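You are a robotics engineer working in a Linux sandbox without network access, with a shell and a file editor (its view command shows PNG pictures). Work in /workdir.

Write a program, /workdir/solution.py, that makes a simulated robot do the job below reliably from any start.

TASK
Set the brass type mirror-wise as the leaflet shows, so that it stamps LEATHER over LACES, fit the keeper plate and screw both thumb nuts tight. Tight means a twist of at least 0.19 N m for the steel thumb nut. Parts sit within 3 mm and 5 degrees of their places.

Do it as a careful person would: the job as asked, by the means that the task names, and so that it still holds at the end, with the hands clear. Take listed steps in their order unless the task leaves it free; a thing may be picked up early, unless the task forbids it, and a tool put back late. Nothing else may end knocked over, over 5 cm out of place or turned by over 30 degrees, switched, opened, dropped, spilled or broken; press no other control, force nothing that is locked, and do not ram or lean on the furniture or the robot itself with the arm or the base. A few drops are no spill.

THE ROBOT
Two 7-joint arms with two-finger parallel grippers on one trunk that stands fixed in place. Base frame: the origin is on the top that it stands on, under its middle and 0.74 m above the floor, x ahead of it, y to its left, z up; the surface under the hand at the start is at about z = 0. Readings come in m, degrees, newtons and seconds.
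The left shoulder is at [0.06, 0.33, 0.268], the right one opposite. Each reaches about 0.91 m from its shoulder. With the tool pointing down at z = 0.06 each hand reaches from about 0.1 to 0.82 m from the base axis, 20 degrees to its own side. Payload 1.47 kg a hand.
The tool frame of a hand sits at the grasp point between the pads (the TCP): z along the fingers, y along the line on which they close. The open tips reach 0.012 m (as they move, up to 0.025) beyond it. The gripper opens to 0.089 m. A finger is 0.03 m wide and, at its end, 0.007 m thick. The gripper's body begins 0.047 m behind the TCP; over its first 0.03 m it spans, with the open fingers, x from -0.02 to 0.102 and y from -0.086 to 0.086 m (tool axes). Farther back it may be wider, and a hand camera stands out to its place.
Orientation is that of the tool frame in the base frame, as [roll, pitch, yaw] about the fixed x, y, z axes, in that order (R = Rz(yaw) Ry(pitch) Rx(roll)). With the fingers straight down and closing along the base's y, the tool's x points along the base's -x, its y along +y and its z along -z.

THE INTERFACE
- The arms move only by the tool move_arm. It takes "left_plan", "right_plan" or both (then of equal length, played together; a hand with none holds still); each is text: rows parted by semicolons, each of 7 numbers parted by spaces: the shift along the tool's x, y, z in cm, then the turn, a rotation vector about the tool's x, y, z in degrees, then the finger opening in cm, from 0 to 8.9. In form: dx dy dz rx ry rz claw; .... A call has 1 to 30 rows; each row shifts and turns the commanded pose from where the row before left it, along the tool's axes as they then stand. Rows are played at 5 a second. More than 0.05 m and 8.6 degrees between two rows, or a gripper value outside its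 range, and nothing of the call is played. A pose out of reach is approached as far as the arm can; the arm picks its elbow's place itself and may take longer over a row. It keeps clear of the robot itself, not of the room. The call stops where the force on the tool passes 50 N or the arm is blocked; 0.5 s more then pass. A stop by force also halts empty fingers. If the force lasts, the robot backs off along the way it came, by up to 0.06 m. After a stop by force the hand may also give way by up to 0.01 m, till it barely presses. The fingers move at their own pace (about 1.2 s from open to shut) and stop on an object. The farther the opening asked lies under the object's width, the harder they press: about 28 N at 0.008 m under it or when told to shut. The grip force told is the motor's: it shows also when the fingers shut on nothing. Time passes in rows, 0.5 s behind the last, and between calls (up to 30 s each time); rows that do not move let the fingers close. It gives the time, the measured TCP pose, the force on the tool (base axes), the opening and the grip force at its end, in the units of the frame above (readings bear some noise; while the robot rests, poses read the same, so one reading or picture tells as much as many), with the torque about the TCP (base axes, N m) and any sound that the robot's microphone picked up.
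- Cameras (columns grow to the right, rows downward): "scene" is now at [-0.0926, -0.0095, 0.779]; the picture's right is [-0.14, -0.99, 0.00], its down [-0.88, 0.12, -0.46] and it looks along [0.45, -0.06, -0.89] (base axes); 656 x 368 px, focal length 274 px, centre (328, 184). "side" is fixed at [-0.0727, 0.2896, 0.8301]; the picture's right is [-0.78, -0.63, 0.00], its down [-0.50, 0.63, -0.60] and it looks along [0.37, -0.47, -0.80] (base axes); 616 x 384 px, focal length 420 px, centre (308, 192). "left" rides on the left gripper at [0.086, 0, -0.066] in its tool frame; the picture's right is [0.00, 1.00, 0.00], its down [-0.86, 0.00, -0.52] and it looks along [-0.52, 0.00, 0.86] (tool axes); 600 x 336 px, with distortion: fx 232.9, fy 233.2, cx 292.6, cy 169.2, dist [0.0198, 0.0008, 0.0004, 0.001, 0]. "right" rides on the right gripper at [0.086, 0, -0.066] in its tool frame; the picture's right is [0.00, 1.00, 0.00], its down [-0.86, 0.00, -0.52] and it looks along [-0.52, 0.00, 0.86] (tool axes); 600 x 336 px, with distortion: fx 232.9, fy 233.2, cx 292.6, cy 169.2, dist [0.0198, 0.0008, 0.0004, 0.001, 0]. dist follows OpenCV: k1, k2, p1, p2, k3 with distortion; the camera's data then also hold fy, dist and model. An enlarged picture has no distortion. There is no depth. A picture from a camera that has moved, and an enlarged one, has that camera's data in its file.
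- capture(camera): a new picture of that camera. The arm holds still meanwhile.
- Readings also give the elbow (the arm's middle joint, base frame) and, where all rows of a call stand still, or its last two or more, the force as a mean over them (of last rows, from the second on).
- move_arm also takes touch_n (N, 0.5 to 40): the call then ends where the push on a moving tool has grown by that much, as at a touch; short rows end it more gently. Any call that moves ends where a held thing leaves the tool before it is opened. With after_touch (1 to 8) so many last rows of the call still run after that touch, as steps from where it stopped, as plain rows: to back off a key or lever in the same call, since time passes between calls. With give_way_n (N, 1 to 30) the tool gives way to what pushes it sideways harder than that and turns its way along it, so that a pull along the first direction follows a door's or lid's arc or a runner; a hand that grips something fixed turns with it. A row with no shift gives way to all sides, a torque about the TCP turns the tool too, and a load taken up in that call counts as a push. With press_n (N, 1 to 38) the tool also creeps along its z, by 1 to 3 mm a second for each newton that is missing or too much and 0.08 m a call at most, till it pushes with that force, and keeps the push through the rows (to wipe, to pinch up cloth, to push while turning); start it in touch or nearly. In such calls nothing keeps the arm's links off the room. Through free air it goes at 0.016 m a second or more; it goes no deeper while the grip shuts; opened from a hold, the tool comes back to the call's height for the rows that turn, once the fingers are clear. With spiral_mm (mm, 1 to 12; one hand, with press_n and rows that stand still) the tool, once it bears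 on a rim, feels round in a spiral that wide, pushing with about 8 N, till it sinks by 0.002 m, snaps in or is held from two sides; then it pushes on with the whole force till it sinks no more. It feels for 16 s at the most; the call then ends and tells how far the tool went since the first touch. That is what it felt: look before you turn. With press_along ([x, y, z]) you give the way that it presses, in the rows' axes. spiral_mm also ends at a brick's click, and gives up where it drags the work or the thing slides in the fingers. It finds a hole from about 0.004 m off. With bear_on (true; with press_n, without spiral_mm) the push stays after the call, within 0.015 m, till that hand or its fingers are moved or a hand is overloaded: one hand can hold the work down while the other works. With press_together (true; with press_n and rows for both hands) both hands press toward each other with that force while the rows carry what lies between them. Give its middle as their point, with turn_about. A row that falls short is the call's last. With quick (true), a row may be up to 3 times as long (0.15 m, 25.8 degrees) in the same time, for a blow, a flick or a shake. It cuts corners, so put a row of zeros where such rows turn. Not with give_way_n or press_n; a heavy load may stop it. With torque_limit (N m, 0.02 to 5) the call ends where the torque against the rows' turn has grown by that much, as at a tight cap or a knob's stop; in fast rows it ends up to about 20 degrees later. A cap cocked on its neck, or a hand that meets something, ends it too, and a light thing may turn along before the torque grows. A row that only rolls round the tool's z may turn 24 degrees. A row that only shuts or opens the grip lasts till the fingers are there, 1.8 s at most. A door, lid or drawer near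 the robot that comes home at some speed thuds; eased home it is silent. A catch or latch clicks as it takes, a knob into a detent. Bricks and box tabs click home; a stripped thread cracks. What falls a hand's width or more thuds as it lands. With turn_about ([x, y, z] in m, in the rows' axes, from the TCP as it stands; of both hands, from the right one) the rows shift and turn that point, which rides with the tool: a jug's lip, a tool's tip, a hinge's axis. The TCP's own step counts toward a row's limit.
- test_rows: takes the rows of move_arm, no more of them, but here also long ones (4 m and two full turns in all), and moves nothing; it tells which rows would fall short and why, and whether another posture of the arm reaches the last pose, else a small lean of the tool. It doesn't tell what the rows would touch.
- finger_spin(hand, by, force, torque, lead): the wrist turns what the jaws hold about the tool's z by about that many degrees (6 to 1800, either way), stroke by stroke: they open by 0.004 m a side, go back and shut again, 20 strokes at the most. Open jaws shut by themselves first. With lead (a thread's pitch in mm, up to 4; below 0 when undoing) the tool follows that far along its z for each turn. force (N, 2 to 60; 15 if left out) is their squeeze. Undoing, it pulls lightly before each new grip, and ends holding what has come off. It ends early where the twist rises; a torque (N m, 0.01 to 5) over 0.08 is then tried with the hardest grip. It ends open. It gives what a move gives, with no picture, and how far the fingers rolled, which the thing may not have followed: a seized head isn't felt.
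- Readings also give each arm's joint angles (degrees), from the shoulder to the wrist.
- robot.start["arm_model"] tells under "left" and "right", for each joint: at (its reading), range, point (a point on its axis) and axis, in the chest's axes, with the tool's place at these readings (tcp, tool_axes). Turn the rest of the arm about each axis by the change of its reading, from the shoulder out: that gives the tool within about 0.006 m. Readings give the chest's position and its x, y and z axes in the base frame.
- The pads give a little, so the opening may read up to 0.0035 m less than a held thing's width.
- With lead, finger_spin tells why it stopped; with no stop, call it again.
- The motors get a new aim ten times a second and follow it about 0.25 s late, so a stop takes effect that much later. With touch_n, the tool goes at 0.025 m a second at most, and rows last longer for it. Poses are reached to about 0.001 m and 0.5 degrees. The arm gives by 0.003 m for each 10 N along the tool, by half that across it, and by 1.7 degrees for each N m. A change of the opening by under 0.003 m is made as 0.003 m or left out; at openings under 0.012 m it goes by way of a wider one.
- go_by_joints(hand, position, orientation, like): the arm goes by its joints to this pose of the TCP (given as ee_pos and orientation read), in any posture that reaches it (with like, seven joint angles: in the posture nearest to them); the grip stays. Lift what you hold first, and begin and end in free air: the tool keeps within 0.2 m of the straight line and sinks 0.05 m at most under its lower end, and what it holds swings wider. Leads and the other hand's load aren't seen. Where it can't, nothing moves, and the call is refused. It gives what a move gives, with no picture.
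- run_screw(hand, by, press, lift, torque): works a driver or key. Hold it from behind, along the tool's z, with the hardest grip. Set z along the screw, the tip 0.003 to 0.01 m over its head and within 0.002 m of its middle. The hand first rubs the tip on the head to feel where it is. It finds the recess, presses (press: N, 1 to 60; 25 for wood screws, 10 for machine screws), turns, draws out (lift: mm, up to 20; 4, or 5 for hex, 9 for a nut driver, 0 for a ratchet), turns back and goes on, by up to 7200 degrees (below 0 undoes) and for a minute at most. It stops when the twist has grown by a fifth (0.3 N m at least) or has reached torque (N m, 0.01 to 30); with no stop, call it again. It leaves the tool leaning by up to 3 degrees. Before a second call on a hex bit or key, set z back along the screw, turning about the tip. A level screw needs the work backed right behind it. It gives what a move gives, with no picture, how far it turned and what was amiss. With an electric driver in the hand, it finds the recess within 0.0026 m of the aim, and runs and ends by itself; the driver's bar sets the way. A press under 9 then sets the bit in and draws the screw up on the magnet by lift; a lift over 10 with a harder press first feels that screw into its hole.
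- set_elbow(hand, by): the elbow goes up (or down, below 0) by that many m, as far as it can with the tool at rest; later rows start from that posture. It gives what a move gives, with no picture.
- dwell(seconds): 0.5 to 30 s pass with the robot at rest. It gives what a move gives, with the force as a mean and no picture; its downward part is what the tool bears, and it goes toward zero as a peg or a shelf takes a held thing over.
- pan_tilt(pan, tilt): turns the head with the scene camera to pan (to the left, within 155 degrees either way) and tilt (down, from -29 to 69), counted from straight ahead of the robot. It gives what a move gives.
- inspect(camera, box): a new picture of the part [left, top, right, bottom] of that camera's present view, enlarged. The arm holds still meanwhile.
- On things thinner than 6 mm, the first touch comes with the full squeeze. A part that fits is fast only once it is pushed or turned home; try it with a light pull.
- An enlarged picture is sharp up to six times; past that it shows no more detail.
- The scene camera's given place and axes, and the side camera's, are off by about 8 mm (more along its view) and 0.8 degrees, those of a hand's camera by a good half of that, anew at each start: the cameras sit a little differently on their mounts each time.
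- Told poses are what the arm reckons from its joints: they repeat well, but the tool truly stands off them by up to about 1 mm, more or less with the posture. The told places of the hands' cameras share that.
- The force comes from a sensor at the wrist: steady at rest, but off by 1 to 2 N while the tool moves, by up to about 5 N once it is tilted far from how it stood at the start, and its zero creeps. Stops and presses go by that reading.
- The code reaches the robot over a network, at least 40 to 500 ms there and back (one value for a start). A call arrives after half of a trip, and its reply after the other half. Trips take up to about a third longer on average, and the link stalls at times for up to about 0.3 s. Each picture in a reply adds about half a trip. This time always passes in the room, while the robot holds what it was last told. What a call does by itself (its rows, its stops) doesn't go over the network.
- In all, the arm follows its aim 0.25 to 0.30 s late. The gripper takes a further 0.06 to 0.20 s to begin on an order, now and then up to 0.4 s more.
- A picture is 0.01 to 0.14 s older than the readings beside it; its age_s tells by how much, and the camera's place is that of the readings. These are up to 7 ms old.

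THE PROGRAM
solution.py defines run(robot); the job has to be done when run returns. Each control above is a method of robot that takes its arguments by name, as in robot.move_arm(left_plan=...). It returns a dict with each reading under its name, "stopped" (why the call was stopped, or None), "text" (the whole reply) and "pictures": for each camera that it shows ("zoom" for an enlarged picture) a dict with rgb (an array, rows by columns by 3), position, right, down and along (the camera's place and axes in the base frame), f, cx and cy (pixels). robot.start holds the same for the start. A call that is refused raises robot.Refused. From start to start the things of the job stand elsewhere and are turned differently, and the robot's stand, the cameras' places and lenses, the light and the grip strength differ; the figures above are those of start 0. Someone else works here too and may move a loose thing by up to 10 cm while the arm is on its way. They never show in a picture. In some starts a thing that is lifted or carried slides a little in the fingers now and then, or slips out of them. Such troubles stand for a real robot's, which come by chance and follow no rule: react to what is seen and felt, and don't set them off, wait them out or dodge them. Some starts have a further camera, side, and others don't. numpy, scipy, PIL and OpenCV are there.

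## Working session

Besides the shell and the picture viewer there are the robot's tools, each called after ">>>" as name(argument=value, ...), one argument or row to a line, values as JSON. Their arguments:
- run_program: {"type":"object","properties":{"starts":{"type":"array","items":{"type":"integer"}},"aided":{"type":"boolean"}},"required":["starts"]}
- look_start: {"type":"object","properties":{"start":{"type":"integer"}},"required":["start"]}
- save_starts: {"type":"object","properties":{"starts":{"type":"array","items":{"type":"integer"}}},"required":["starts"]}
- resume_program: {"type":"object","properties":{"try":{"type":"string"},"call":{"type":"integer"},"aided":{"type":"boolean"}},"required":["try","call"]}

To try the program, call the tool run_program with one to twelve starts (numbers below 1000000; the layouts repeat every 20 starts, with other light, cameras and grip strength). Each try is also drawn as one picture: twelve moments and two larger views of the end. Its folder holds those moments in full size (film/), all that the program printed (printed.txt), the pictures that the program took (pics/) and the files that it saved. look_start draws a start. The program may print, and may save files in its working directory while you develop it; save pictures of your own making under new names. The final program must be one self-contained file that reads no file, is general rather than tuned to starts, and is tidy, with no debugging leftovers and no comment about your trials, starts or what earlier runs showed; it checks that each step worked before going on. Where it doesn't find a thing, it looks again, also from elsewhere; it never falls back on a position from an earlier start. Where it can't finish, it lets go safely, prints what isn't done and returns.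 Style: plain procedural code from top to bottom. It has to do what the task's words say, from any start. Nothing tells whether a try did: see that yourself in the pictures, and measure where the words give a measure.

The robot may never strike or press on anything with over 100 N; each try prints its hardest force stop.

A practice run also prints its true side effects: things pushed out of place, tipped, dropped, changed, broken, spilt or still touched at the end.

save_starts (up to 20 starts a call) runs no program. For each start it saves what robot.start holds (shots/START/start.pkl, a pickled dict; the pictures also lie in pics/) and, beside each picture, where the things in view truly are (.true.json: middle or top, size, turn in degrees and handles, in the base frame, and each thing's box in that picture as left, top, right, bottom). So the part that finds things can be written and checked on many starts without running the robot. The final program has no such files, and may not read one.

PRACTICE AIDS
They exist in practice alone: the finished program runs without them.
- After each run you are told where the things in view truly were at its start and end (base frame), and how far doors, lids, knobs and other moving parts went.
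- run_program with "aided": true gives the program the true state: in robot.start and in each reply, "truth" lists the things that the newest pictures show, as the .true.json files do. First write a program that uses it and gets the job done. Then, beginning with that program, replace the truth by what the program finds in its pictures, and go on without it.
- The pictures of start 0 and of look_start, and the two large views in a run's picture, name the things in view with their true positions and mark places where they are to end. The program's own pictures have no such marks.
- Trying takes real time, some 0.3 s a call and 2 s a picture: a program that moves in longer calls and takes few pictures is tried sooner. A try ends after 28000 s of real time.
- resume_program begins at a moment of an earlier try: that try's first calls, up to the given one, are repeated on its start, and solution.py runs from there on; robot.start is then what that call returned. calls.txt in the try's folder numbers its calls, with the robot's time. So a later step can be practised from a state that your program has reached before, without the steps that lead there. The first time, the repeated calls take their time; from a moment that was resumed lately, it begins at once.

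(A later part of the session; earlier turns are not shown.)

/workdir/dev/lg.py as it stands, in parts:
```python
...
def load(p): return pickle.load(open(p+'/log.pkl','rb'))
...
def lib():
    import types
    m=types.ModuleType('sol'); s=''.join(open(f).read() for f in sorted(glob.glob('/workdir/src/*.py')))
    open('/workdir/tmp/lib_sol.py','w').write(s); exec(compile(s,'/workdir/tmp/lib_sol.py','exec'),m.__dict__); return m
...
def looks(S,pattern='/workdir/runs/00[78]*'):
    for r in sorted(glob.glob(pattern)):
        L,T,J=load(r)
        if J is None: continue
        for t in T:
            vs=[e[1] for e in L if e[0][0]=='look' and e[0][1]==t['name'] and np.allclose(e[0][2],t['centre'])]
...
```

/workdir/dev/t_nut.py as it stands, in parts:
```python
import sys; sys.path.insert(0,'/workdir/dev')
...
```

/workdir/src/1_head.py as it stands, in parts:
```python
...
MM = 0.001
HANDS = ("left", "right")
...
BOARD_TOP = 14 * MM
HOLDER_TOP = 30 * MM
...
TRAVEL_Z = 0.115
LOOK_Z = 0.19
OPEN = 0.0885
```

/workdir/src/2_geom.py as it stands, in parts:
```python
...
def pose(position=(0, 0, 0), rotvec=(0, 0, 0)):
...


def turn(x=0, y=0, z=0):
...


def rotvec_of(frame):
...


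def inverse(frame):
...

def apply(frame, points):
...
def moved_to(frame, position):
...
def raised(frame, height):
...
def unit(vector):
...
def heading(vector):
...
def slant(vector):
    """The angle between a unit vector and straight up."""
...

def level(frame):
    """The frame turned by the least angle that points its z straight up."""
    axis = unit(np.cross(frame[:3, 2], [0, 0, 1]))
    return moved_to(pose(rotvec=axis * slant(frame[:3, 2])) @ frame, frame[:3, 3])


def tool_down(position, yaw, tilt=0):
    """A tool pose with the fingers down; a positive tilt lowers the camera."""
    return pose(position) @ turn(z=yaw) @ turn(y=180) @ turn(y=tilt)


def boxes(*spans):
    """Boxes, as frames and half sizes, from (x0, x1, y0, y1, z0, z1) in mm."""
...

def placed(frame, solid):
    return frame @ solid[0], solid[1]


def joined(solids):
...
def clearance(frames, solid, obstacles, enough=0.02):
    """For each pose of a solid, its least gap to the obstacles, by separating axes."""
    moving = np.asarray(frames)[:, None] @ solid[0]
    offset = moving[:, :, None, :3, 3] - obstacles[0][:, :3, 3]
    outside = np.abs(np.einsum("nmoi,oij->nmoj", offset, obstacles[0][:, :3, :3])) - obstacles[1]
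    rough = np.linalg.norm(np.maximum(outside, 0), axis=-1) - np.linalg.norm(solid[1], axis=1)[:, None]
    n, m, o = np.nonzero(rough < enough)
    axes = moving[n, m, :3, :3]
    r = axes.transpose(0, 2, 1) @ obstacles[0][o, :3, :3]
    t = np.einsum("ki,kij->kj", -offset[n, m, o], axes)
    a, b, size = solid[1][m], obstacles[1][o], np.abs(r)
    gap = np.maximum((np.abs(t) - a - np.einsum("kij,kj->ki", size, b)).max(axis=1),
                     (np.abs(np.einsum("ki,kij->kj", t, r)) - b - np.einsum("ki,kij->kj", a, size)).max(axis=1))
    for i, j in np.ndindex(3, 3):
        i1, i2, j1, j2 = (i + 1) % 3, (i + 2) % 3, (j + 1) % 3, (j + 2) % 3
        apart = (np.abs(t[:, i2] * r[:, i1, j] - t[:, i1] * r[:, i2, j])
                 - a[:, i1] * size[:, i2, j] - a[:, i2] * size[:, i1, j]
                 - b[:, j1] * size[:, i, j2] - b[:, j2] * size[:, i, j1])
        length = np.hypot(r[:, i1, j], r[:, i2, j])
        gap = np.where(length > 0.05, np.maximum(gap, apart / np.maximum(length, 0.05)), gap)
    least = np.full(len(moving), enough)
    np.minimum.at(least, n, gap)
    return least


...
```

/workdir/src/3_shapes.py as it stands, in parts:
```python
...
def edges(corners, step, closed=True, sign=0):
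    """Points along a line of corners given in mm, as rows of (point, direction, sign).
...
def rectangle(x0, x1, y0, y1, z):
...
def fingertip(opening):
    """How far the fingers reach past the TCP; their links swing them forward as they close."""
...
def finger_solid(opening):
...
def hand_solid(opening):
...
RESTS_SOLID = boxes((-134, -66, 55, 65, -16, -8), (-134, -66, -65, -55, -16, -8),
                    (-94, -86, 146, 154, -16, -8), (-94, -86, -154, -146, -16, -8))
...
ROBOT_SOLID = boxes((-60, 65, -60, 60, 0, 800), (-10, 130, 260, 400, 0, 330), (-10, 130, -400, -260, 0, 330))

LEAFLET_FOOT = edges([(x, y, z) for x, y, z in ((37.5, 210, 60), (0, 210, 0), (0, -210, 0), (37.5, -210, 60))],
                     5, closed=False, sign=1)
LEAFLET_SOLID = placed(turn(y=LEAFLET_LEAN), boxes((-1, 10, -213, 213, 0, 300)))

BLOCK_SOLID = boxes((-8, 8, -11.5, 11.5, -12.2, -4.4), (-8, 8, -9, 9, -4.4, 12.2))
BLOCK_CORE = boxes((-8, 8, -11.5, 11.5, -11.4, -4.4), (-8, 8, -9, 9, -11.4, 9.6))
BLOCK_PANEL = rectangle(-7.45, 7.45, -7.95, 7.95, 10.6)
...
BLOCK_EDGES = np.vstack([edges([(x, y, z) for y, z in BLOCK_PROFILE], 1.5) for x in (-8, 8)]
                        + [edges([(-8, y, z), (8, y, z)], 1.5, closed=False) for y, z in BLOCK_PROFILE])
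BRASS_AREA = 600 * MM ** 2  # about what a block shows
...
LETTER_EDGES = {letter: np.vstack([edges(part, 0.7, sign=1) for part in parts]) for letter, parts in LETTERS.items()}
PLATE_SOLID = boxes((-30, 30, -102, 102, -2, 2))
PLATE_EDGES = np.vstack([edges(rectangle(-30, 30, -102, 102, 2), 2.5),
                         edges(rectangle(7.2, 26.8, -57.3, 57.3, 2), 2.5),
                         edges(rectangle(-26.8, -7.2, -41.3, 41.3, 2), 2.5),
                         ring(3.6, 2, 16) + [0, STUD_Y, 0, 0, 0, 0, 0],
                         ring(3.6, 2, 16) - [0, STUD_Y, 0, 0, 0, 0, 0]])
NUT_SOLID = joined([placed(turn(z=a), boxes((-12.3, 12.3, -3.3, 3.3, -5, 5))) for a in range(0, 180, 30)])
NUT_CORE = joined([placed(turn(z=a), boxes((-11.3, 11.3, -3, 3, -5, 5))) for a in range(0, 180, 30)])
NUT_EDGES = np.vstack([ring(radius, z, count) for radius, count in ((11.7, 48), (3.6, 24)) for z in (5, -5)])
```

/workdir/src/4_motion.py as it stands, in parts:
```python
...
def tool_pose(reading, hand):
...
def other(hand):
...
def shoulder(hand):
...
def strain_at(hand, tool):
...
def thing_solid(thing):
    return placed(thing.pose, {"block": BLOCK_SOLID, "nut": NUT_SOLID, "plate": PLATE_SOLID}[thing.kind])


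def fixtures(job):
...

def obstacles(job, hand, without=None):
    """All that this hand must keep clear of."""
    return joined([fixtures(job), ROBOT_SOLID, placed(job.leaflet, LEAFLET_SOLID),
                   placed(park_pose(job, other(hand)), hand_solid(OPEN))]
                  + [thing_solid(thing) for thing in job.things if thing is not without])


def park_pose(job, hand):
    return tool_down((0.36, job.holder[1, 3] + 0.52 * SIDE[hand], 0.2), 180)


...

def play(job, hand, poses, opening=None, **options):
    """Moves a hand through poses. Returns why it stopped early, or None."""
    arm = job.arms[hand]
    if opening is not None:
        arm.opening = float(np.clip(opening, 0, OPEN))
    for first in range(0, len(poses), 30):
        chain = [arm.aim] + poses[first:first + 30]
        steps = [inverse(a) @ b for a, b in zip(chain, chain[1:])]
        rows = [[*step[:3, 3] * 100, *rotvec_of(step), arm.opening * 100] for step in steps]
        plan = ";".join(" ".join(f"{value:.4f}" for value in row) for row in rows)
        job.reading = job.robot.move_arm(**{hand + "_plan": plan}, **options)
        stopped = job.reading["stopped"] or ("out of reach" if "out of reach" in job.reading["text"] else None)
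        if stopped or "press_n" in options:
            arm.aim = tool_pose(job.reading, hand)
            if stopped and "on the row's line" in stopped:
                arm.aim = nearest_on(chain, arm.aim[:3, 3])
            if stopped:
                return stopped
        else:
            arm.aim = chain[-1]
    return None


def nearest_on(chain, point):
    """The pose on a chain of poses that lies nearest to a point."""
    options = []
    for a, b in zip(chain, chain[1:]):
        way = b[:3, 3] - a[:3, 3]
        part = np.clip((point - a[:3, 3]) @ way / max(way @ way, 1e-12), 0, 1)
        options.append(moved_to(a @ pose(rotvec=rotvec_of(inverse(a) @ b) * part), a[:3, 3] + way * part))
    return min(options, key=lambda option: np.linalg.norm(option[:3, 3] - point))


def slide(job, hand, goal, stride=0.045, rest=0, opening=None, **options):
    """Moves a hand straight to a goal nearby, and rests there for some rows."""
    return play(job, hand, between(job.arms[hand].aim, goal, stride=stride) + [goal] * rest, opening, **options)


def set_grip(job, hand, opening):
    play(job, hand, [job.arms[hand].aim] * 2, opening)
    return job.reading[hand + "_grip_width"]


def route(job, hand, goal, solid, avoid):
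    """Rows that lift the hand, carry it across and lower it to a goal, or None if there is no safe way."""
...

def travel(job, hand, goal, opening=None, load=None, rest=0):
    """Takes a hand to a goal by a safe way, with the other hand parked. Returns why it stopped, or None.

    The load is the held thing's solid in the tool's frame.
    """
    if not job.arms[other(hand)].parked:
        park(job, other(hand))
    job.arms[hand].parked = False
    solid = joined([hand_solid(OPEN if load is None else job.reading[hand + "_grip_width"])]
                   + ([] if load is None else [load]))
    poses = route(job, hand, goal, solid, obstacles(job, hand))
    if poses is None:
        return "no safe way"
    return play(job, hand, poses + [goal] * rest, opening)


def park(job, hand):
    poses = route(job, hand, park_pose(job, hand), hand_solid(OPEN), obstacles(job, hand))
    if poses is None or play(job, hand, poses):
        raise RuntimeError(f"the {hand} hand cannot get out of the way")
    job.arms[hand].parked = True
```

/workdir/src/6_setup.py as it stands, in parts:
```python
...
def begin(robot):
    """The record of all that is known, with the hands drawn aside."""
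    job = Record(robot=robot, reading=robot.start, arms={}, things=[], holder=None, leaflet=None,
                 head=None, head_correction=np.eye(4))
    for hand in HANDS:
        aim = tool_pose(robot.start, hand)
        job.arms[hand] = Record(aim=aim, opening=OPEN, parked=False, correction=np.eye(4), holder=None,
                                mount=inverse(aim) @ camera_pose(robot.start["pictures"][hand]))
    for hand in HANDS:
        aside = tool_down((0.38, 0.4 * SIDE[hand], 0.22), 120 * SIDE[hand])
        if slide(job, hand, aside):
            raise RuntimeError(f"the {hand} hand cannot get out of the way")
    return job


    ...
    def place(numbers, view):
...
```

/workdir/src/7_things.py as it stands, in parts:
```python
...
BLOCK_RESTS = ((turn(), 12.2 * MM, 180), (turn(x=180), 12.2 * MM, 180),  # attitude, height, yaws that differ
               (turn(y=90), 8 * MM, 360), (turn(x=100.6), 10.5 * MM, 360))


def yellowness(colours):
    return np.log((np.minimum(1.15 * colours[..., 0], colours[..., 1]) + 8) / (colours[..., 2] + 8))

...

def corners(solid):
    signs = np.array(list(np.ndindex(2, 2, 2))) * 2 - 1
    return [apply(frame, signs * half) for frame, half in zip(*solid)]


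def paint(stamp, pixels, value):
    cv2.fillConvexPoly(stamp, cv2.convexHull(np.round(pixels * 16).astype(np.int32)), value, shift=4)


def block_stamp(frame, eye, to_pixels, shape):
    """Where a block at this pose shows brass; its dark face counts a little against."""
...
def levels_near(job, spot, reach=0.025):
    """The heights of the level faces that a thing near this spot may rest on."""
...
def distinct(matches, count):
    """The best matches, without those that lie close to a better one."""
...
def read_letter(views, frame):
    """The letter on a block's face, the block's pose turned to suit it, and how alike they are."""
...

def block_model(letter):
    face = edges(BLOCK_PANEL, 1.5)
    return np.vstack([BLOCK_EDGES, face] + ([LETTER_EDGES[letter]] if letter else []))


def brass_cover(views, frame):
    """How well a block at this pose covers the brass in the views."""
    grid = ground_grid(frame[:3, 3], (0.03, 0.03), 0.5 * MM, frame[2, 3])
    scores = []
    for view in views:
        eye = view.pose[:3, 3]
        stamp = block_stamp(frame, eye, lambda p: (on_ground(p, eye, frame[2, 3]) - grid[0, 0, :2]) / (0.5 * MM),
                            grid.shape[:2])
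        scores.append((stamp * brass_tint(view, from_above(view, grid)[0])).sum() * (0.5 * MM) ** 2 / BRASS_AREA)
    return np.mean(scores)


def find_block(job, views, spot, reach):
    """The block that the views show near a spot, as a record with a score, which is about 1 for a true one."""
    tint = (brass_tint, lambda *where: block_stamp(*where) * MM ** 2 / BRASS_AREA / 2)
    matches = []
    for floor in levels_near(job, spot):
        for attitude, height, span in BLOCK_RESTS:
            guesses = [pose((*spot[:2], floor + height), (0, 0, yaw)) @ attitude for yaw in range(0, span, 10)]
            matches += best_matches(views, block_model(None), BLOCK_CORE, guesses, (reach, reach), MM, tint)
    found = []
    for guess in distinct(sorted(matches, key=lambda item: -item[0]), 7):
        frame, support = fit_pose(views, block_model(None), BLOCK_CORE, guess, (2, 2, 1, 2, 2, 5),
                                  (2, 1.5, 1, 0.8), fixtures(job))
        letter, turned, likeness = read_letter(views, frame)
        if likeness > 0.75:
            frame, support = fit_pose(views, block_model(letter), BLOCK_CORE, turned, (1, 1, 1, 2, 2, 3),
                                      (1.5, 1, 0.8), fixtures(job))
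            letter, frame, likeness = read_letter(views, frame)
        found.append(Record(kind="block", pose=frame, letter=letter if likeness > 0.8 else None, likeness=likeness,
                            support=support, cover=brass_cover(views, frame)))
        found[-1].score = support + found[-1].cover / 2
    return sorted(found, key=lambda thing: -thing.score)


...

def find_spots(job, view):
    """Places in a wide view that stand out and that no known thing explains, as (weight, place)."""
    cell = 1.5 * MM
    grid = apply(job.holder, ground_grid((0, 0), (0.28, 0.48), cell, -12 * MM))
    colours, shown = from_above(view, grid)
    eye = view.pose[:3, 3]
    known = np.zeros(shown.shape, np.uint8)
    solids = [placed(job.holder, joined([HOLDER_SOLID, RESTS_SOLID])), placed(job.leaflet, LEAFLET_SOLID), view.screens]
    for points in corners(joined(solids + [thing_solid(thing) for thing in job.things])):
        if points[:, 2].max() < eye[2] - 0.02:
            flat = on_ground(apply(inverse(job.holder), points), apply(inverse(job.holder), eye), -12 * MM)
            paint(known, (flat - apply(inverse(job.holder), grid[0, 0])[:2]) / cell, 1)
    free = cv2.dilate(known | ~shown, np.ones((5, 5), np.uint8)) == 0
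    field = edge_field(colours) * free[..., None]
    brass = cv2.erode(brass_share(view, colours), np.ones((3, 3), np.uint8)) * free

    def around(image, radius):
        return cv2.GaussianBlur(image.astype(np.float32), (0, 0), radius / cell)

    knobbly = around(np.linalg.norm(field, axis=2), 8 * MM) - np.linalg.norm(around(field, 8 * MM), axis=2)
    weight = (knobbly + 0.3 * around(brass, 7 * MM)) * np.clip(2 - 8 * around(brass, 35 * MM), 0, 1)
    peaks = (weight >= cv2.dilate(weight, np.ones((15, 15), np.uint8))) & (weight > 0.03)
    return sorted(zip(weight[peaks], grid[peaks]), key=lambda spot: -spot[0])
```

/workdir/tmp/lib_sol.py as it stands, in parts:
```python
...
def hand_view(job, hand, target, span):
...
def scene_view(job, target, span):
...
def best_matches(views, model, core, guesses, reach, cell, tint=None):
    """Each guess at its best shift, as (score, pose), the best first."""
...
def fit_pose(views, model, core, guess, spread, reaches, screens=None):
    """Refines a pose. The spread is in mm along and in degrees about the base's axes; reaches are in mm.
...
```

View /workdir/tmp/a.png

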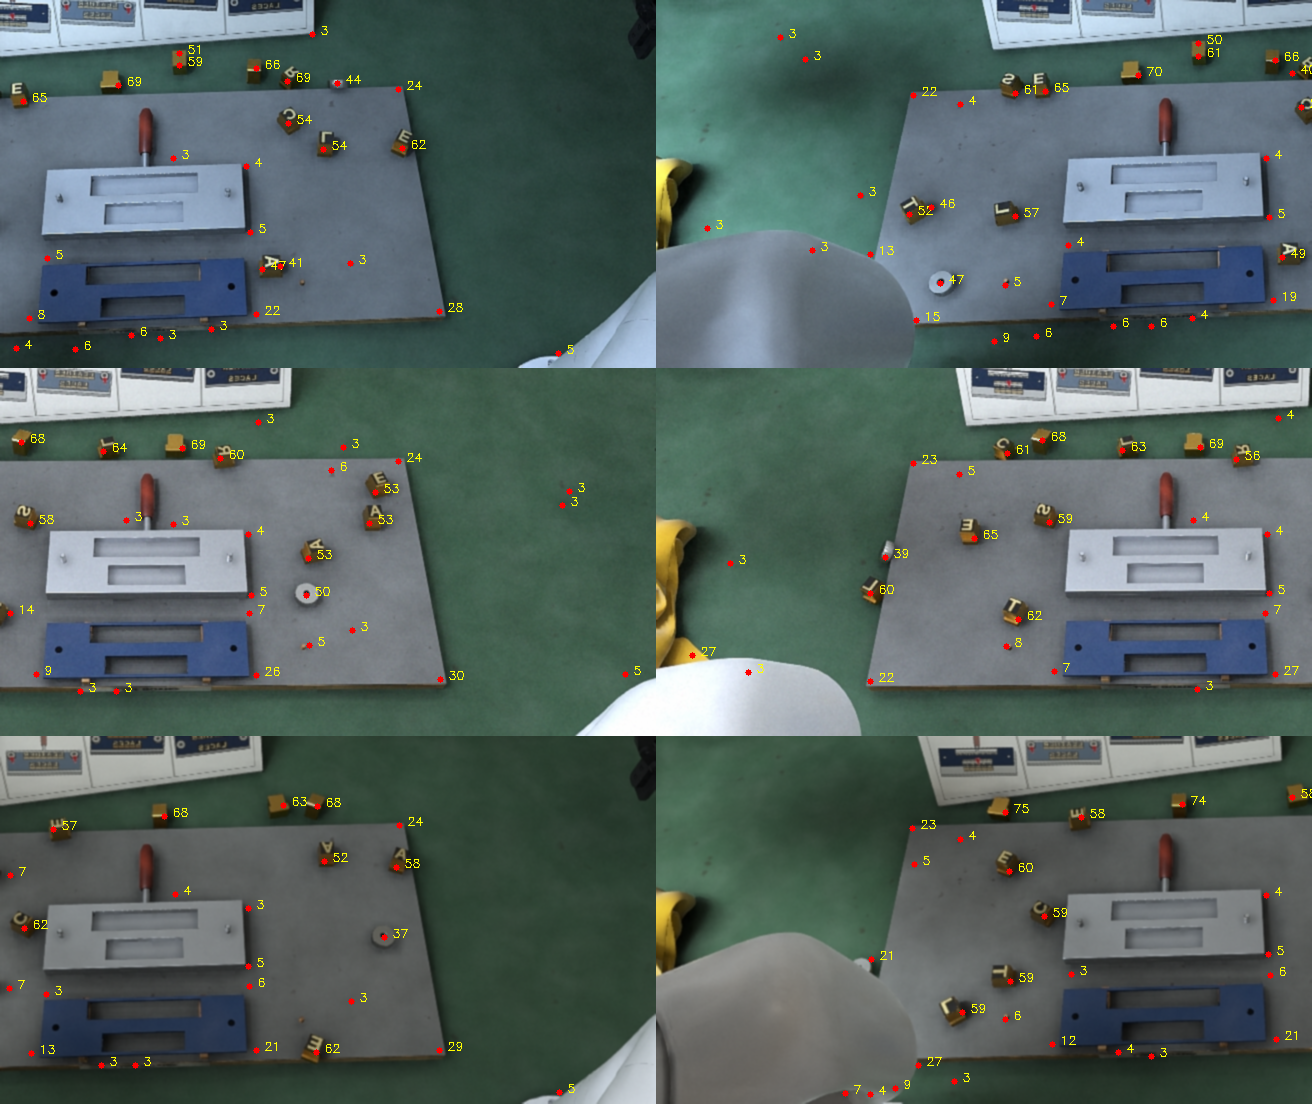

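```bash
cd /workdir
python3 - <<'E'
import re
s=open('/workdir/src/2_geom.py').read()
s=s.replace("a positive tilt lowers the camera","a positive tilt raises the camera")
s=s.replace('''def placed(frame, solid):''','''def corners(solid):
    """For each box, its eight corners."""
    signs = np.array(list(np.ndindex(2, 2, 2))) * 2 - 1
    return np.array([apply(frame, signs * half) for frame, half in zip(*solid)])


def placed(frame, solid):''')
s=s.replace('''def level(frame):''','''def apart(one, another):
    """The distance and the angle between two poses."""
    step = inverse(one) @ another
    return np.linalg.norm(step[:3, 3]), np.linalg.norm(rotvec_of(step))


def level(frame):''').replace("            apart = (","            across = (").replace("        apart = (np.abs(t[:, i2]","        along = (np.abs(t[:, i2]").replace("np.maximum(gap, apart / np","np.maximum(gap, along / np")
open('/workdir/src/2_geom.py','w').write(s)

s=open('/workdir/src/3_shapes.py').read()
s=s.replace("LEAFLET_FOOT =","""ROOM_SOLID = boxes((-500, 600, 680, 900, 0, 900), (-500, 600, -900, -680, 0, 900), (390, 600, -900, 900, 0, 900),
                   (270, 600, 300, 900, 0, 900), (270, 600, -900, -300, 0, 900))  # the hands keep out of these

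LEAFLET_FOOT =""")
s=s.replace("BLOCK_SOLID = boxes((-8, 8, -11.5, 11.5, -12.2, -4.4), (-8, 8, -9, 9, -4.4, 12.2))","""BLOCK_SOLID = boxes((-8, 8, -11.5, 11.5, -12.2, -4.4), (-8, 8, -9, 9, -4.4, 9.6), (-6.2, 6.2, -7, 7, 9.6, 12.2))""")
s=s.rstrip()+'''

SOLIDS = {"block": BLOCK_SOLID, "nut": NUT_SOLID, "plate": PLATE_SOLID}
CORES = {"block": BLOCK_CORE, "nut": NUT_CORE, "plate": None}
COUNTS = {"block": 12, "nut": 2}


'''
open('/workdir/src/3_shapes.py','w').write(s)

s=open('/workdir/src/4_motion.py').read()
s=s.replace('''{"block": BLOCK_SOLID, "nut": NUT_SOLID, "plate": PLATE_SOLID}[thing.kind])''','SOLIDS[thing.kind])')
a=s.index("def obstacles"); b=s.index("def park_pose")
s=s[:a]+'''def surroundings(job, without=None):
    return joined([fixtures(job)] + [thing_solid(thing) for thing in job.things if thing is not without])


def obstacles(job, hand, without=None):
    """All that this hand must keep clear of."""
    return joined([surroundings(job, without), ROBOT_SOLID, placed(job.leaflet, LEAFLET_SOLID),
                   placed(job.holder, ROOM_SOLID), placed(park_pose(job, other(hand)), hand_solid(OPEN))])


'''+s[b:]
a=s.index("def play"); b=s.index("def nearest_on")
s=s[:a]+'''def play(job, hand, poses, opening=None, **options):
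    """Moves a hand through poses. Returns why it stopped early, or None."""
    arm = job.arms[hand]
    if opening is not None:
        arm.opening = float(np.clip(opening, 0, OPEN))
    for first in range(0, len(poses), 30):
        chain = [arm.aim] + poses[first:first + 30]
        steps = [inverse(a) @ b for a, b in zip(chain, chain[1:])]
        rows = [[*step[:3, 3] * 100, *rotvec_of(step), arm.opening * 100] for step in steps]
        plan = ";".join(" ".join(f"{value:.4f}" for value in row) for row in rows)
        job.reading = job.robot.move_arm(**{hand + "_plan": plan}, **options)
        stopped = job.reading["stopped"] or ("out of reach" if "out of reach" in job.reading["text"] else None)
        arm.aim = tool_pose(job.reading, hand) if stopped or "press_n" in options else chain[-1]
        if stopped:
            return stopped
    return None


'''+s[s.index("def slide"):]
s=s.replace('''def set_grip''','''def settle(job, hand, goal):
    """Brings a hand that is in free air, and near its goal, exactly there."""
    for _ in range(3):
        job.arms[hand].aim = tool_pose(job.reading, hand)
        distance, angle = apart(job.arms[hand].aim, goal)
        if distance < 0.3 * MM and angle < 0.3:
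            break
        stopped = slide(job, hand, goal, stride=0.01, rest=1)
        if stopped:
            return stopped
    return None


def set_grip''')
a=s.index("def travel"); b=s.index("def park(")
s=s[:a]+'''def travel(job, hand, goal, opening=None, rest=0):
    """Takes a hand and its load to a goal by a safe way, with the other hand parked. Returns why it stopped."""
    arm = job.arms[hand]
    if not job.arms[other(hand)].parked:
        park(job, other(hand))
    arm.parked, arm.aim = False, tool_pose(job.reading, hand)
    solid = hand_solid(OPEN)
    if arm.load is not None:
        solid = joined([hand_solid(arm.grip.width), placed(arm.grip.held, SOLIDS[arm.load.kind])])
    poses = route(job, hand, goal, solid, obstacles(job, hand))
    if poses is None:
        return "no safe way"
    return play(job, hand, poses + [goal] * rest, opening)


def park(job, hand):
    for _ in range(3):
        job.arms[hand].aim = tool_pose(job.reading, hand)
        poses = route(job, hand, park_pose(job, hand), hand_solid(OPEN), obstacles(job, hand))
        if poses is not None and not play(job, hand, poses):
            job.arms[hand].parked = True
            return
    raise RuntimeError(f"the {hand} hand cannot get out of the way")


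'''
open('/workdir/src/4_motion.py','w').write(s)

s=open('/workdir/src/6_setup.py').read()
s=s.replace("correction=np.eye(4), holder=None,\n","correction=np.eye(4), holder=None,\n                                load=None, grip=None,\n")
open('/workdir/src/6_setup.py','w').write(s)

s=open('/workdir/src/7_things.py').read()
a=s.index("def corners"); b=s.index("def paint"); s=s[:a]+s[b:]
a=s.index("def block_model"); b=s.index("def brass_cover")
s=s[:a]+'''def model_of(kind, letter=None):
    if kind == "block":
        return np.vstack([BLOCK_EDGES, edges(BLOCK_PANEL, 1.5)] + ([LETTER_EDGES[letter]] if letter else []))
    return NUT_EDGES if kind == "nut" else PLATE_EDGES


'''+s[b:]
a=s.index("def find_block"); b=s.index("def find_spots")
s=s[:a]+'''def unclaimed(job, kind, matches):
    """The matches, the best first, without those that lie within a known thing or a fixture."""
    gaps = clearance([frame for _, frame in matches], CORES[kind], surroundings(job))
    return sorted((item for item, gap in zip(matches, gaps) if gap > -3.5 * MM), key=lambda item: -item[0])


def at_rest(job, kind, frame):
    """The pose freed of small errors in tilt and height, if it is close to one in which the thing lies level."""
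    for up, height in RESTS[kind]:
        world_up = frame[:3, :3] @ up
        for floor in levels_near(job, frame[:3, 3]):
            if slant(world_up) < 4 and abs(frame[2, 3] - floor - height) < 1.8 * MM:
                axis = unit(np.cross(world_up, [0, 0, 1]))
                return moved_to(pose(rotvec=axis * slant(world_up)) @ frame, (*frame[:2, 3], floor + height))
    return frame


def find_block(job, views, spot, reach):
    """The block that the views show near a spot, or None."""
    model, screens = model_of("block"), surroundings(job)
    tint = (brass_tint, lambda *where: block_stamp(*where) * MM ** 2 / BRASS_AREA / 2)
    matches = []
    for floor in levels_near(job, spot):
        for attitude, height, span in BLOCK_RESTS:
            guesses = [pose((*spot[:2], floor + height), (0, 0, yaw)) @ attitude for yaw in range(0, span, 10)]
            matches += best_matches(views, model, BLOCK_CORE, guesses, (reach, reach), MM, tint)
    best, least = None, 0.8
    for guess in distinct(unclaimed(job, "block", matches), 7):
        frame, support = fit_pose(views, model, BLOCK_CORE, guess, (2, 2, 1, 2, 2, 5), (2, 1.5, 1, 0.8), screens)
        letter, turned, likeness = read_letter(views, frame)
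        if likeness > 0.75:
            frame, support = fit_pose(views, model_of("block", letter), BLOCK_CORE, turned, (1, 1, 1, 2, 2, 3),
                                      (1.5, 1, 0.8), screens)
            letter, frame, likeness = read_letter(views, frame)
        score = support + brass_cover(views, frame) / 2
        if score > least and support > 0.5:
            best, least = Record(kind="block", pose=at_rest(job, "block", frame), done=False, score=score,
                                 letter=letter if likeness > 0.8 else None), score
    return best


def find_nut(job, views, spot, reach):
    """The nut that the views show near a spot, lying flat, leaning or on its rim, or None."""
    matches = []
    for floor in levels_near(job, spot):
        for tilts in ((0,), (18, 36), (54, 72, 90)):
            guesses = [pose((*spot[:2], floor + abs(turn(y=tilt)[2, :3]) @ (12.2, 0, 5) * MM), (0, 0, yaw)) @ turn(y=tilt)
                       for tilt in tilts for yaw in range(0, 360 if tilt else 1, 15)]
            matches += best_matches(views, NUT_EDGES, NUT_CORE, guesses, (reach, reach), MM)
    fits = [fit_pose(views, NUT_EDGES, NUT_CORE, guess, (2, 2, 2, 6, 6, 6), (2, 2, 1.5, 1, 0.8), surroundings(job))
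            for _, guess in unclaimed(job, "nut", matches)[:6]]
    frame, support = max(fits, key=lambda fit: fit[1], default=(None, 0))
    if support < 0.7:
        return None
    axis = frame[:3, 2] * np.sign(frame[2, 2])
    frame = pose(frame[:3, 3], (0, 0, heading(axis))) @ turn(y=slant(axis))
    return Record(kind="nut", pose=at_rest(job, "nut", frame), done=False, score=support, letter=None)


def blue_tint(_, colours):
    blueness = np.log((colours[..., 2] + 8) / (colours[..., 0] + 8))
    return np.clip((blueness - np.median(blueness) - 0.3) / 0.15, -1, 1)


def plate_stamp(frame, _, to_pixels, shape):
    stamp = np.zeros(shape, np.float32)
    for x0, x1, y, value in ((-30, 30, 102, 1), (7, 27, 57, 0), (-27, -7, 41, 0)):
        paint(stamp, to_pixels(apply(frame, np.array(rectangle(x0, x1, -y, y, 2)) * MM)), value)
    return stamp / stamp.sum() / 2


def find_plate(job, views, spot, reach):
    """The keeper plate that the views show near a spot, or None."""
    guesses = [pose((*spot[:2], 0.022), (0, 0, yaw)) for yaw in range(0, 360, 3)]
    matches = best_matches(views, PLATE_EDGES, None, guesses, (reach, reach), 2 * MM, (blue_tint, plate_stamp))
    fits = [fit_pose(views, PLATE_EDGES, None, guess @ turn(z=yaw), (5, 5, 6, 2, 2, 2), (6, 4, 3, 2, 1.5))
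            for _, guess in matches[:3] for yaw in (0, 180)]
    frame, support = max(fits, key=lambda fit: fit[1])
    return Record(kind="plate", pose=frame, done=False, score=support, letter=None) if support > 0.6 else None


'''+s[b:]
s=s.replace('''(turn(x=100.6), 10.5 * MM, 360))
''','''(turn(x=100.6), 10.5 * MM, 360))
RESTS = {"block": [((attitude @ turn(z=half))[2, :3], height) for attitude, height, _ in BLOCK_RESTS for half in (0, 180)],
         "nut": [(np.array([0, 0, 1]), 5 * MM)],
         "plate": [(np.array([0, 0, 1]), 2 * MM)]}  # the way that points up, and the height
''')
open('/workdir/src/7_things.py','w').write(s)
E
cat > src/8_stock.py <<'E'
# ---------------------------------------------------------------- keeping track of the things

def hand_cost(job, hand, tool, strain):
    """How unwelcome it is to bring this hand to a pose."""
    arm = job.arms[hand]
    return (0.5 * (arm.parked and not job.arms[other(hand)].parked) + apart(arm.aim, tool)[1] / 360
            + 8 * max(0, strain - 0.75) ** 2 / 0.25)


def look_at(job, spot, standpoints, span, hands=HANDS):
    """Views of a spot from whichever hand suits; standpoints say where the spot is to lie in the tool's frame."""
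    options = []
    for hand in hands:
        for yaw, tilt, spread in ((y, t, s) for y in range(0, 360, 30) for t in (0, 20, -20, 40) for s in (1, 0.5)):
            goals = [tool_down(spot, yaw, tilt) @ pose(np.multiply(point, (-1, -spread, -1))) for point in standpoints]
            strain = max(strain_at(hand, goal) for goal in goals)
            if strain < 1:
                options.append((hand_cost(job, hand, goals[0], strain) + abs(tilt) / 25 + 1 / spread, hand, goals))
    tries = 0
    for _, hand, goals in sorted(options, key=lambda option: option[0]):
        if clearance(goals, hand_solid(OPEN), obstacles(job, hand)).min() > 0.015:
            if apart(job.arms[hand].aim, goals[-1])[0] < apart(job.arms[hand].aim, goals[0])[0]:
                goals.reverse()
            views = [hand_view(job, hand, spot, span) for goal in goals if not travel(job, hand, goal, OPEN, rest=2)]
            tries += 1
            if len(views) > len(goals) / 2 or tries > 3:
                return views
    return []


def lacking(job):
    return [kind for kind, count in COUNTS.items()
            for _ in range(count - sum(thing.kind == kind for thing in job.things))]


def examine(job, spot, reach=0.02):
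    """Looks closely at a spot, and enters and returns the block or nut that lies there, if one is lacking."""
    views = look_at(job, spot, CLOSE_LOOKS, 0.12)
    thing = views and (find_block(job, views, spot, reach) or find_nut(job, views, spot, reach))
    if not thing or thing.kind not in lacking(job):
        return None
    job.things.append(thing)
    return thing


def forget(job, thing):
    job.things = [known for known in job.things if known is not thing]


def look_again(job, thing):
    """Replaces what is known of a thing by what is seen at its place now."""
    forget(job, thing)
    return examine_plate(job, thing.pose[:3, 3]) if thing.kind == "plate" else examine(job, thing.pose[:3, 3])


def examine_plate(job, spot):
    views = look_at(job, spot, WIDE_LOOKS, 0.42)
    plate = find_plate(job, views, spot, 0.12) if views else None
    if plate is not None:
        job.things.append(plate)
    return plate


def overviews(job, by_hand):
    """Wide views of the whole bench, one after another: from the head, or from the hands."""
    if by_hand:
        for x, y in ((-0.1, -0.3), (0.1, -0.3), (0.12, 0), (-0.13, 0), (0.1, 0.3), (-0.1, 0.3)):
            yield from look_at(job, apply(job.holder, (x, y, -0.02)), WIDE_LOOKS[:1], 0.5)
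    else:
        for hand in HANDS:
            if not job.arms[hand].parked:
                park(job, hand)
        yield from [scene_view(job, apply(job.holder, (0.02, y, -0.02)), 0.72) for y in (-0.2, 0.2)]


def plate_of(job):
    """The keeper plate; it is searched for if its place is not known."""
    for thing in job.things:
        if thing.kind == "plate":
            return thing
    middle = apply(job.holder, (-0.05, 0, 0))
    for by_hand in (False, True):
        for view in overviews(job, by_hand):
            glimpse = find_plate(job, [view], middle, 0.25)
            plate = glimpse and examine_plate(job, glimpse.pose[:3, 3])
            if plate:
                return plate
    raise RuntimeError("the keeper plate is not to be found")


def take_stock(job):
    """Searches, ever more thoroughly, until all blocks and nuts are known."""
    plate_of(job)
    for by_hand, least in ((False, 0.33), (False, 0.33), (True, 0.33), (False, 0.14), (True, 0.2)):
        visited = []
        for view in overviews(job, by_hand) if lacking(job) else ():
            spots = [spot for weight, spot in find_spots(job, view) if weight > least]
            for spot in sorted(spots, key=lambda place: place[1]):
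                known = [thing.pose[:3, 3] for thing in job.things] + visited
                if lacking(job) and all(np.hypot(*(spot - place)[:2]) > 0.016 for place in known):
                    visited.append(spot)
                    examine(job, spot)
            if not lacking(job):
                return


E
python3 - <<'E'
s=open('/workdir/src/1_head.py').read()
s=s.replace("LOOK_Z = 0.19\n","CLOSE_LOOKS = ((0.056, 0.09, 0.105), (0.016, 0, 0.105), (0.056, -0.09, 0.105))\nWIDE_LOOKS = ((0.01, 0.06, 0.17), (0.01, -0.06, 0.17))\n")
open('/workdir/src/1_head.py','w').write(s)
E
cat > src/9_grips.py <<'E'
# ---------------------------------------------------------------- choosing a grip

def patch(*spans):
    """Points that fill a box given as (x0, x1, y0, y1, z0, z1) in mm."""
    axes = [np.linspace(low, high, int((high - low) / 1.5) + 1) for low, high in np.reshape(spans, (3, 2))]
    return np.stack(np.meshgrid(*axes), axis=-1).reshape(-1, 3) * MM


def hold(axis, width, face, least, cost=0.0, shun=None):
    """A way to hold a thing: the pads close along an axis, cover a least share of a face, and shun a part."""
    return Record(axis=np.array(axis, float), width=width * MM, face=face, least=least, cost=cost, shun=shun)


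HOLDS = {"block": [hold((0, 1, 0), 18, patch(-8, 8, 0, 0, -4.4, 9), 0.3, shun=patch(-8, 8, 0, 0, -12.2, -4.4)),
                   hold((1, 0, 0), 16, patch(0, 0, -9, 9, -11.4, 9), 0.22),
                   hold((0, 1, 0), 23, patch(-8, 8, 0, 0, -11.4, -4.4), 0.7, 2),
                   hold((0, 0, 1), 24.4, patch(-5, 5, -6, 6, 0, 0), 0.6, 4)],
         "nut": [hold(turn(z=yaw)[:3, 1], 25, patch(0, 0, 0, 0, -4.2, 4.2), 0.6) for yaw in range(0, 180, 15)]
         + [hold((0, 0, 1), 10, patch(-8, 8, -8, 8, 0, 0), 0.4)],
         "plate": [hold((1, 0, 0), 60, patch(0, 0, -12, 12, -1.6, 1.6), 0.6)]}
PAD_SHIFTS = np.array([pose((x * MM, 0, z * MM)) for x in (0, -5, 5, -9.5, 9.5, -13, 13, -17, 17)
                       for z in (-5, -3, -1, 1, 3, 4.5, 7)])
TILTS = np.arange(-30, 66, 5)


def under_pads(helds, points, width, margin):
    """For each way of holding, the share of the points that lie between the pads, grown by a margin."""
    local = points @ helds[:, :3, :3].transpose(0, 2, 1) + helds[:, None, :3, 3]
    return ((np.abs(local[..., 0]) < 15 * MM + margin) & (local[..., 2] < fingertip(width) + margin)).mean(axis=1)


def plan_grip(job, thing, suits):
    """The best grip on a thing, or None. suits(hand, helds, width) gives what each way of holding costs later on."""
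    options = []
    for way, sign in ((way, sign) for way in HOLDS[thing.kind] for sign in (1, -1)):
        axis = sign * thing.pose[:3, :3] @ way.axis
        if abs(axis[2]) > 0.2:
            continue
        down = unit(axis * axis[2] - [0, 0, 1])
        square = pose(thing.pose[:3, 3])
        square[:3, :3] = np.column_stack([np.cross(axis, down), axis, down])
        for tilt in TILTS[::2]:
            middle = square @ turn(y=tilt) @ pose((0, 0, -fingertip(way.width)))
            tools = middle @ PAD_SHIFTS
            helds = inverse(tools) @ thing.pose
            share = under_pads(helds, way.face, way.width, -0.5 * MM)
            good = share >= way.least
            if way.shun is not None:
                good &= under_pads(helds, way.shun, way.width, 2 * MM) == 0
            costs = way.cost + 4 * (1 - share) ** 2 + 20 * np.abs(PAD_SHIFTS[:, 0, 3]) + abs(tilt) / 60
            for hand in HANDS:
                strain = max(strain_at(hand, raised(middle, height)) for height in (0, 0.08))
                if strain < 1 and good.any():
                    total = costs[good] + suits(hand, helds[good], way.width) + hand_cost(job, hand, middle, strain)
                    options += [Record(cost=cost, hand=hand, tool=tool, held=held, width=way.width)
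                                for cost, tool, held in zip(total, tools[good], helds[good]) if np.isfinite(cost)]
    avoid = {hand: obstacles(job, hand, thing) for hand in HANDS}
    best = None
    for grip in sorted(options, key=lambda option: option.cost):
        if best is not None and grip.cost >= best.cost:
            break
        for spare, extra in ((9 * MM, 0), (5 * MM, 1.5)):
            solid = joined([hand_solid(grip.width + spare), finger_solid(grip.width)])
            gap = clearance([grip.tool, raised(grip.tool, 0.012)], solid, avoid[grip.hand], 4 * MM).min()
            cost = grip.cost + extra + (4 - gap / MM) ** 2 / 8
            if gap > 1.2 * MM and (best is None or cost < best.cost):
                best = Record(**{**vars(grip), "cost": cost, "opening": grip.width + spare})
    return best


def laying_costs(kind, helds, width):
    """For each way of holding and each tilt of the tool, how good it is to set the thing down so."""
    attitudes = np.array([tool_down((0, 0, 0), 0, tilt) for tilt in TILTS])
    rows = (attitudes @ helds[:, None])[..., 2, :]
    lowest = (rows[..., :3] @ corners(SOLIDS[kind]).reshape(-1, 3).T).min(axis=-1) + rows[..., 3]
    room = (attitudes[:, 2, :3] @ corners(hand_solid(width + 8 * MM)).reshape(-1, 3).T).min(axis=-1) - lowest
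    lean = np.degrees(np.arccos(np.clip(rows[..., 2], -1, 1)))
    if kind == "block":
        costs = np.select([lean < 23, np.abs(lean - 93) < 18, lean > 168],
                          [(lean / 13) ** 2, 30 + ((lean - 93) / 10) ** 2, 60], np.inf)
    else:
        lean = np.minimum(lean, 180 - lean)
        costs = np.where(lean < (40 if kind == "nut" else 8), (lean / 15) ** 2, np.inf)
    cramped = np.maximum(0, 4 - room / MM) ** 2 / 4
    return np.where(room > (1.5 * MM if kind != "plate" else -0.01), costs + cramped + (TILTS / 50) ** 2, np.inf)


def suits_laying(kind):
    return lambda _, helds, width: laying_costs(kind, helds, width).min(axis=1)


def suits_slot(job, block, place):
    """Rates grips by whether the hand can set the block in its place, past the blocks that are set already."""
    avoid = surroundings(job, block)

    def costs(hand, helds, width):
        tools = place.pose @ inverse(helds)
        lean = slant(-tools[0, :3, 2])
        if abs(width - 18 * MM) > 1.5 * MM or lean > 21 or strain_at(hand, tools[0]) > 1:
            return np.inf
        gaps = clearance(tools, joined([finger_solid(width - 3 * MM), finger_solid(width + 3 * MM)]), avoid)
        return np.where(gaps > 0.7 * MM, lean / 8 + 0.5 * (gaps < 1.4 * MM), np.inf)
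    return costs


def suits_studs(job):
    """Rates grips on the plate: square, in its middle, and within reach at the holder."""
    def costs(hand, helds, _):
        tool = job.holder @ inverse(helds[0])
        if slant(-tool[:3, 2]) > 1 or strain_at(hand, tool) > 1:
            return np.inf
        return 100 * np.abs(helds[:, 0, 3]) + 300 * np.abs(fingertip(0.06) - helds[:, 2, 3] - 4.5 * MM)
    return costs


def suits_spinning(stud):
    """Rates grips on a nut: the tool must turn about the nut's own axis."""
    def costs(hand, helds, width):
        depth = fingertip(width) - helds[:, 2, 3]
        square = (np.abs(helds[:, 2, 2]) > 0.998) & (np.abs(helds[:, 0, 3]) < MM) & (depth < 3.5 * MM)
        return np.where(square, np.linalg.norm(stud - shoulder(hand)), np.inf)
    return costs


def free_spots(job, hand):
    """Places on the board where a thing can be set down and handled, the best first."""
    spots = apply(job.holder, [(x * MM, side * y * MM, BOARD_TOP - HOLDER_TOP) for x in range(-100, 111, 15)
                               for y in range(150, 271, 15) for side in (-1, 1)])
    taken = [thing.pose[:2, 3] for thing in job.things] + list(placed(job.holder, RESTS_SOLID)[0][:, :2, 3])
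    room = np.linalg.norm(spots[:, None, :2] - np.array(taken), axis=2).min(axis=1)
    near_base = np.min([np.linalg.norm((spots - shoulder(h))[:, :2], axis=1) for h in HANDS], axis=0)
    way = np.linalg.norm(spots[:, :2] - job.arms[hand].aim[:2, 3], axis=1)
    costs = 100 * np.maximum(0, 0.06 - room) + 20 * np.maximum(0, 0.3 - near_base) + 2 * way
    return spots[np.argsort(costs)][np.sort(costs) < np.inf]


E
cat > dev/t_plan.py <<'E'
import sys; sys.path.insert(0,'/workdir/dev')
from lg import *
import time
S=lib(); MM=1e-3
def world(n):
    T={}
    for f in glob.glob('/workdir/shots/%d/pics/*.true.json'%n):
        for t in json.load(open(f))['things']: T[t['name'],tuple(t['centre'])]=t
    T=list(T.values()); h=[t for t in T if t['name']=='type holder'][0]
    H=S.pose(h['centre'],(0,0,h['yaw']+90))@S.pose((-.039,0,.001))
    job=S.Record(holder=H,leaflet=H@S.pose((0.205,0,-0.03)),things=[],arms={})
    for hand in S.HANDS: job.arms[hand]=S.Record(aim=S.park_pose(job,hand),parked=True)
    return job,T
for n in range(20):
    job,T=world(n); print(n,len(T),[(t['name'][7],t['tilt'],t['yaw']) for t in T if t.get('tilt',0)>3][:3]); break
E
python3 dev/t_plan.py
```

```text
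0 16 [('l', 100, -85.0)]
```

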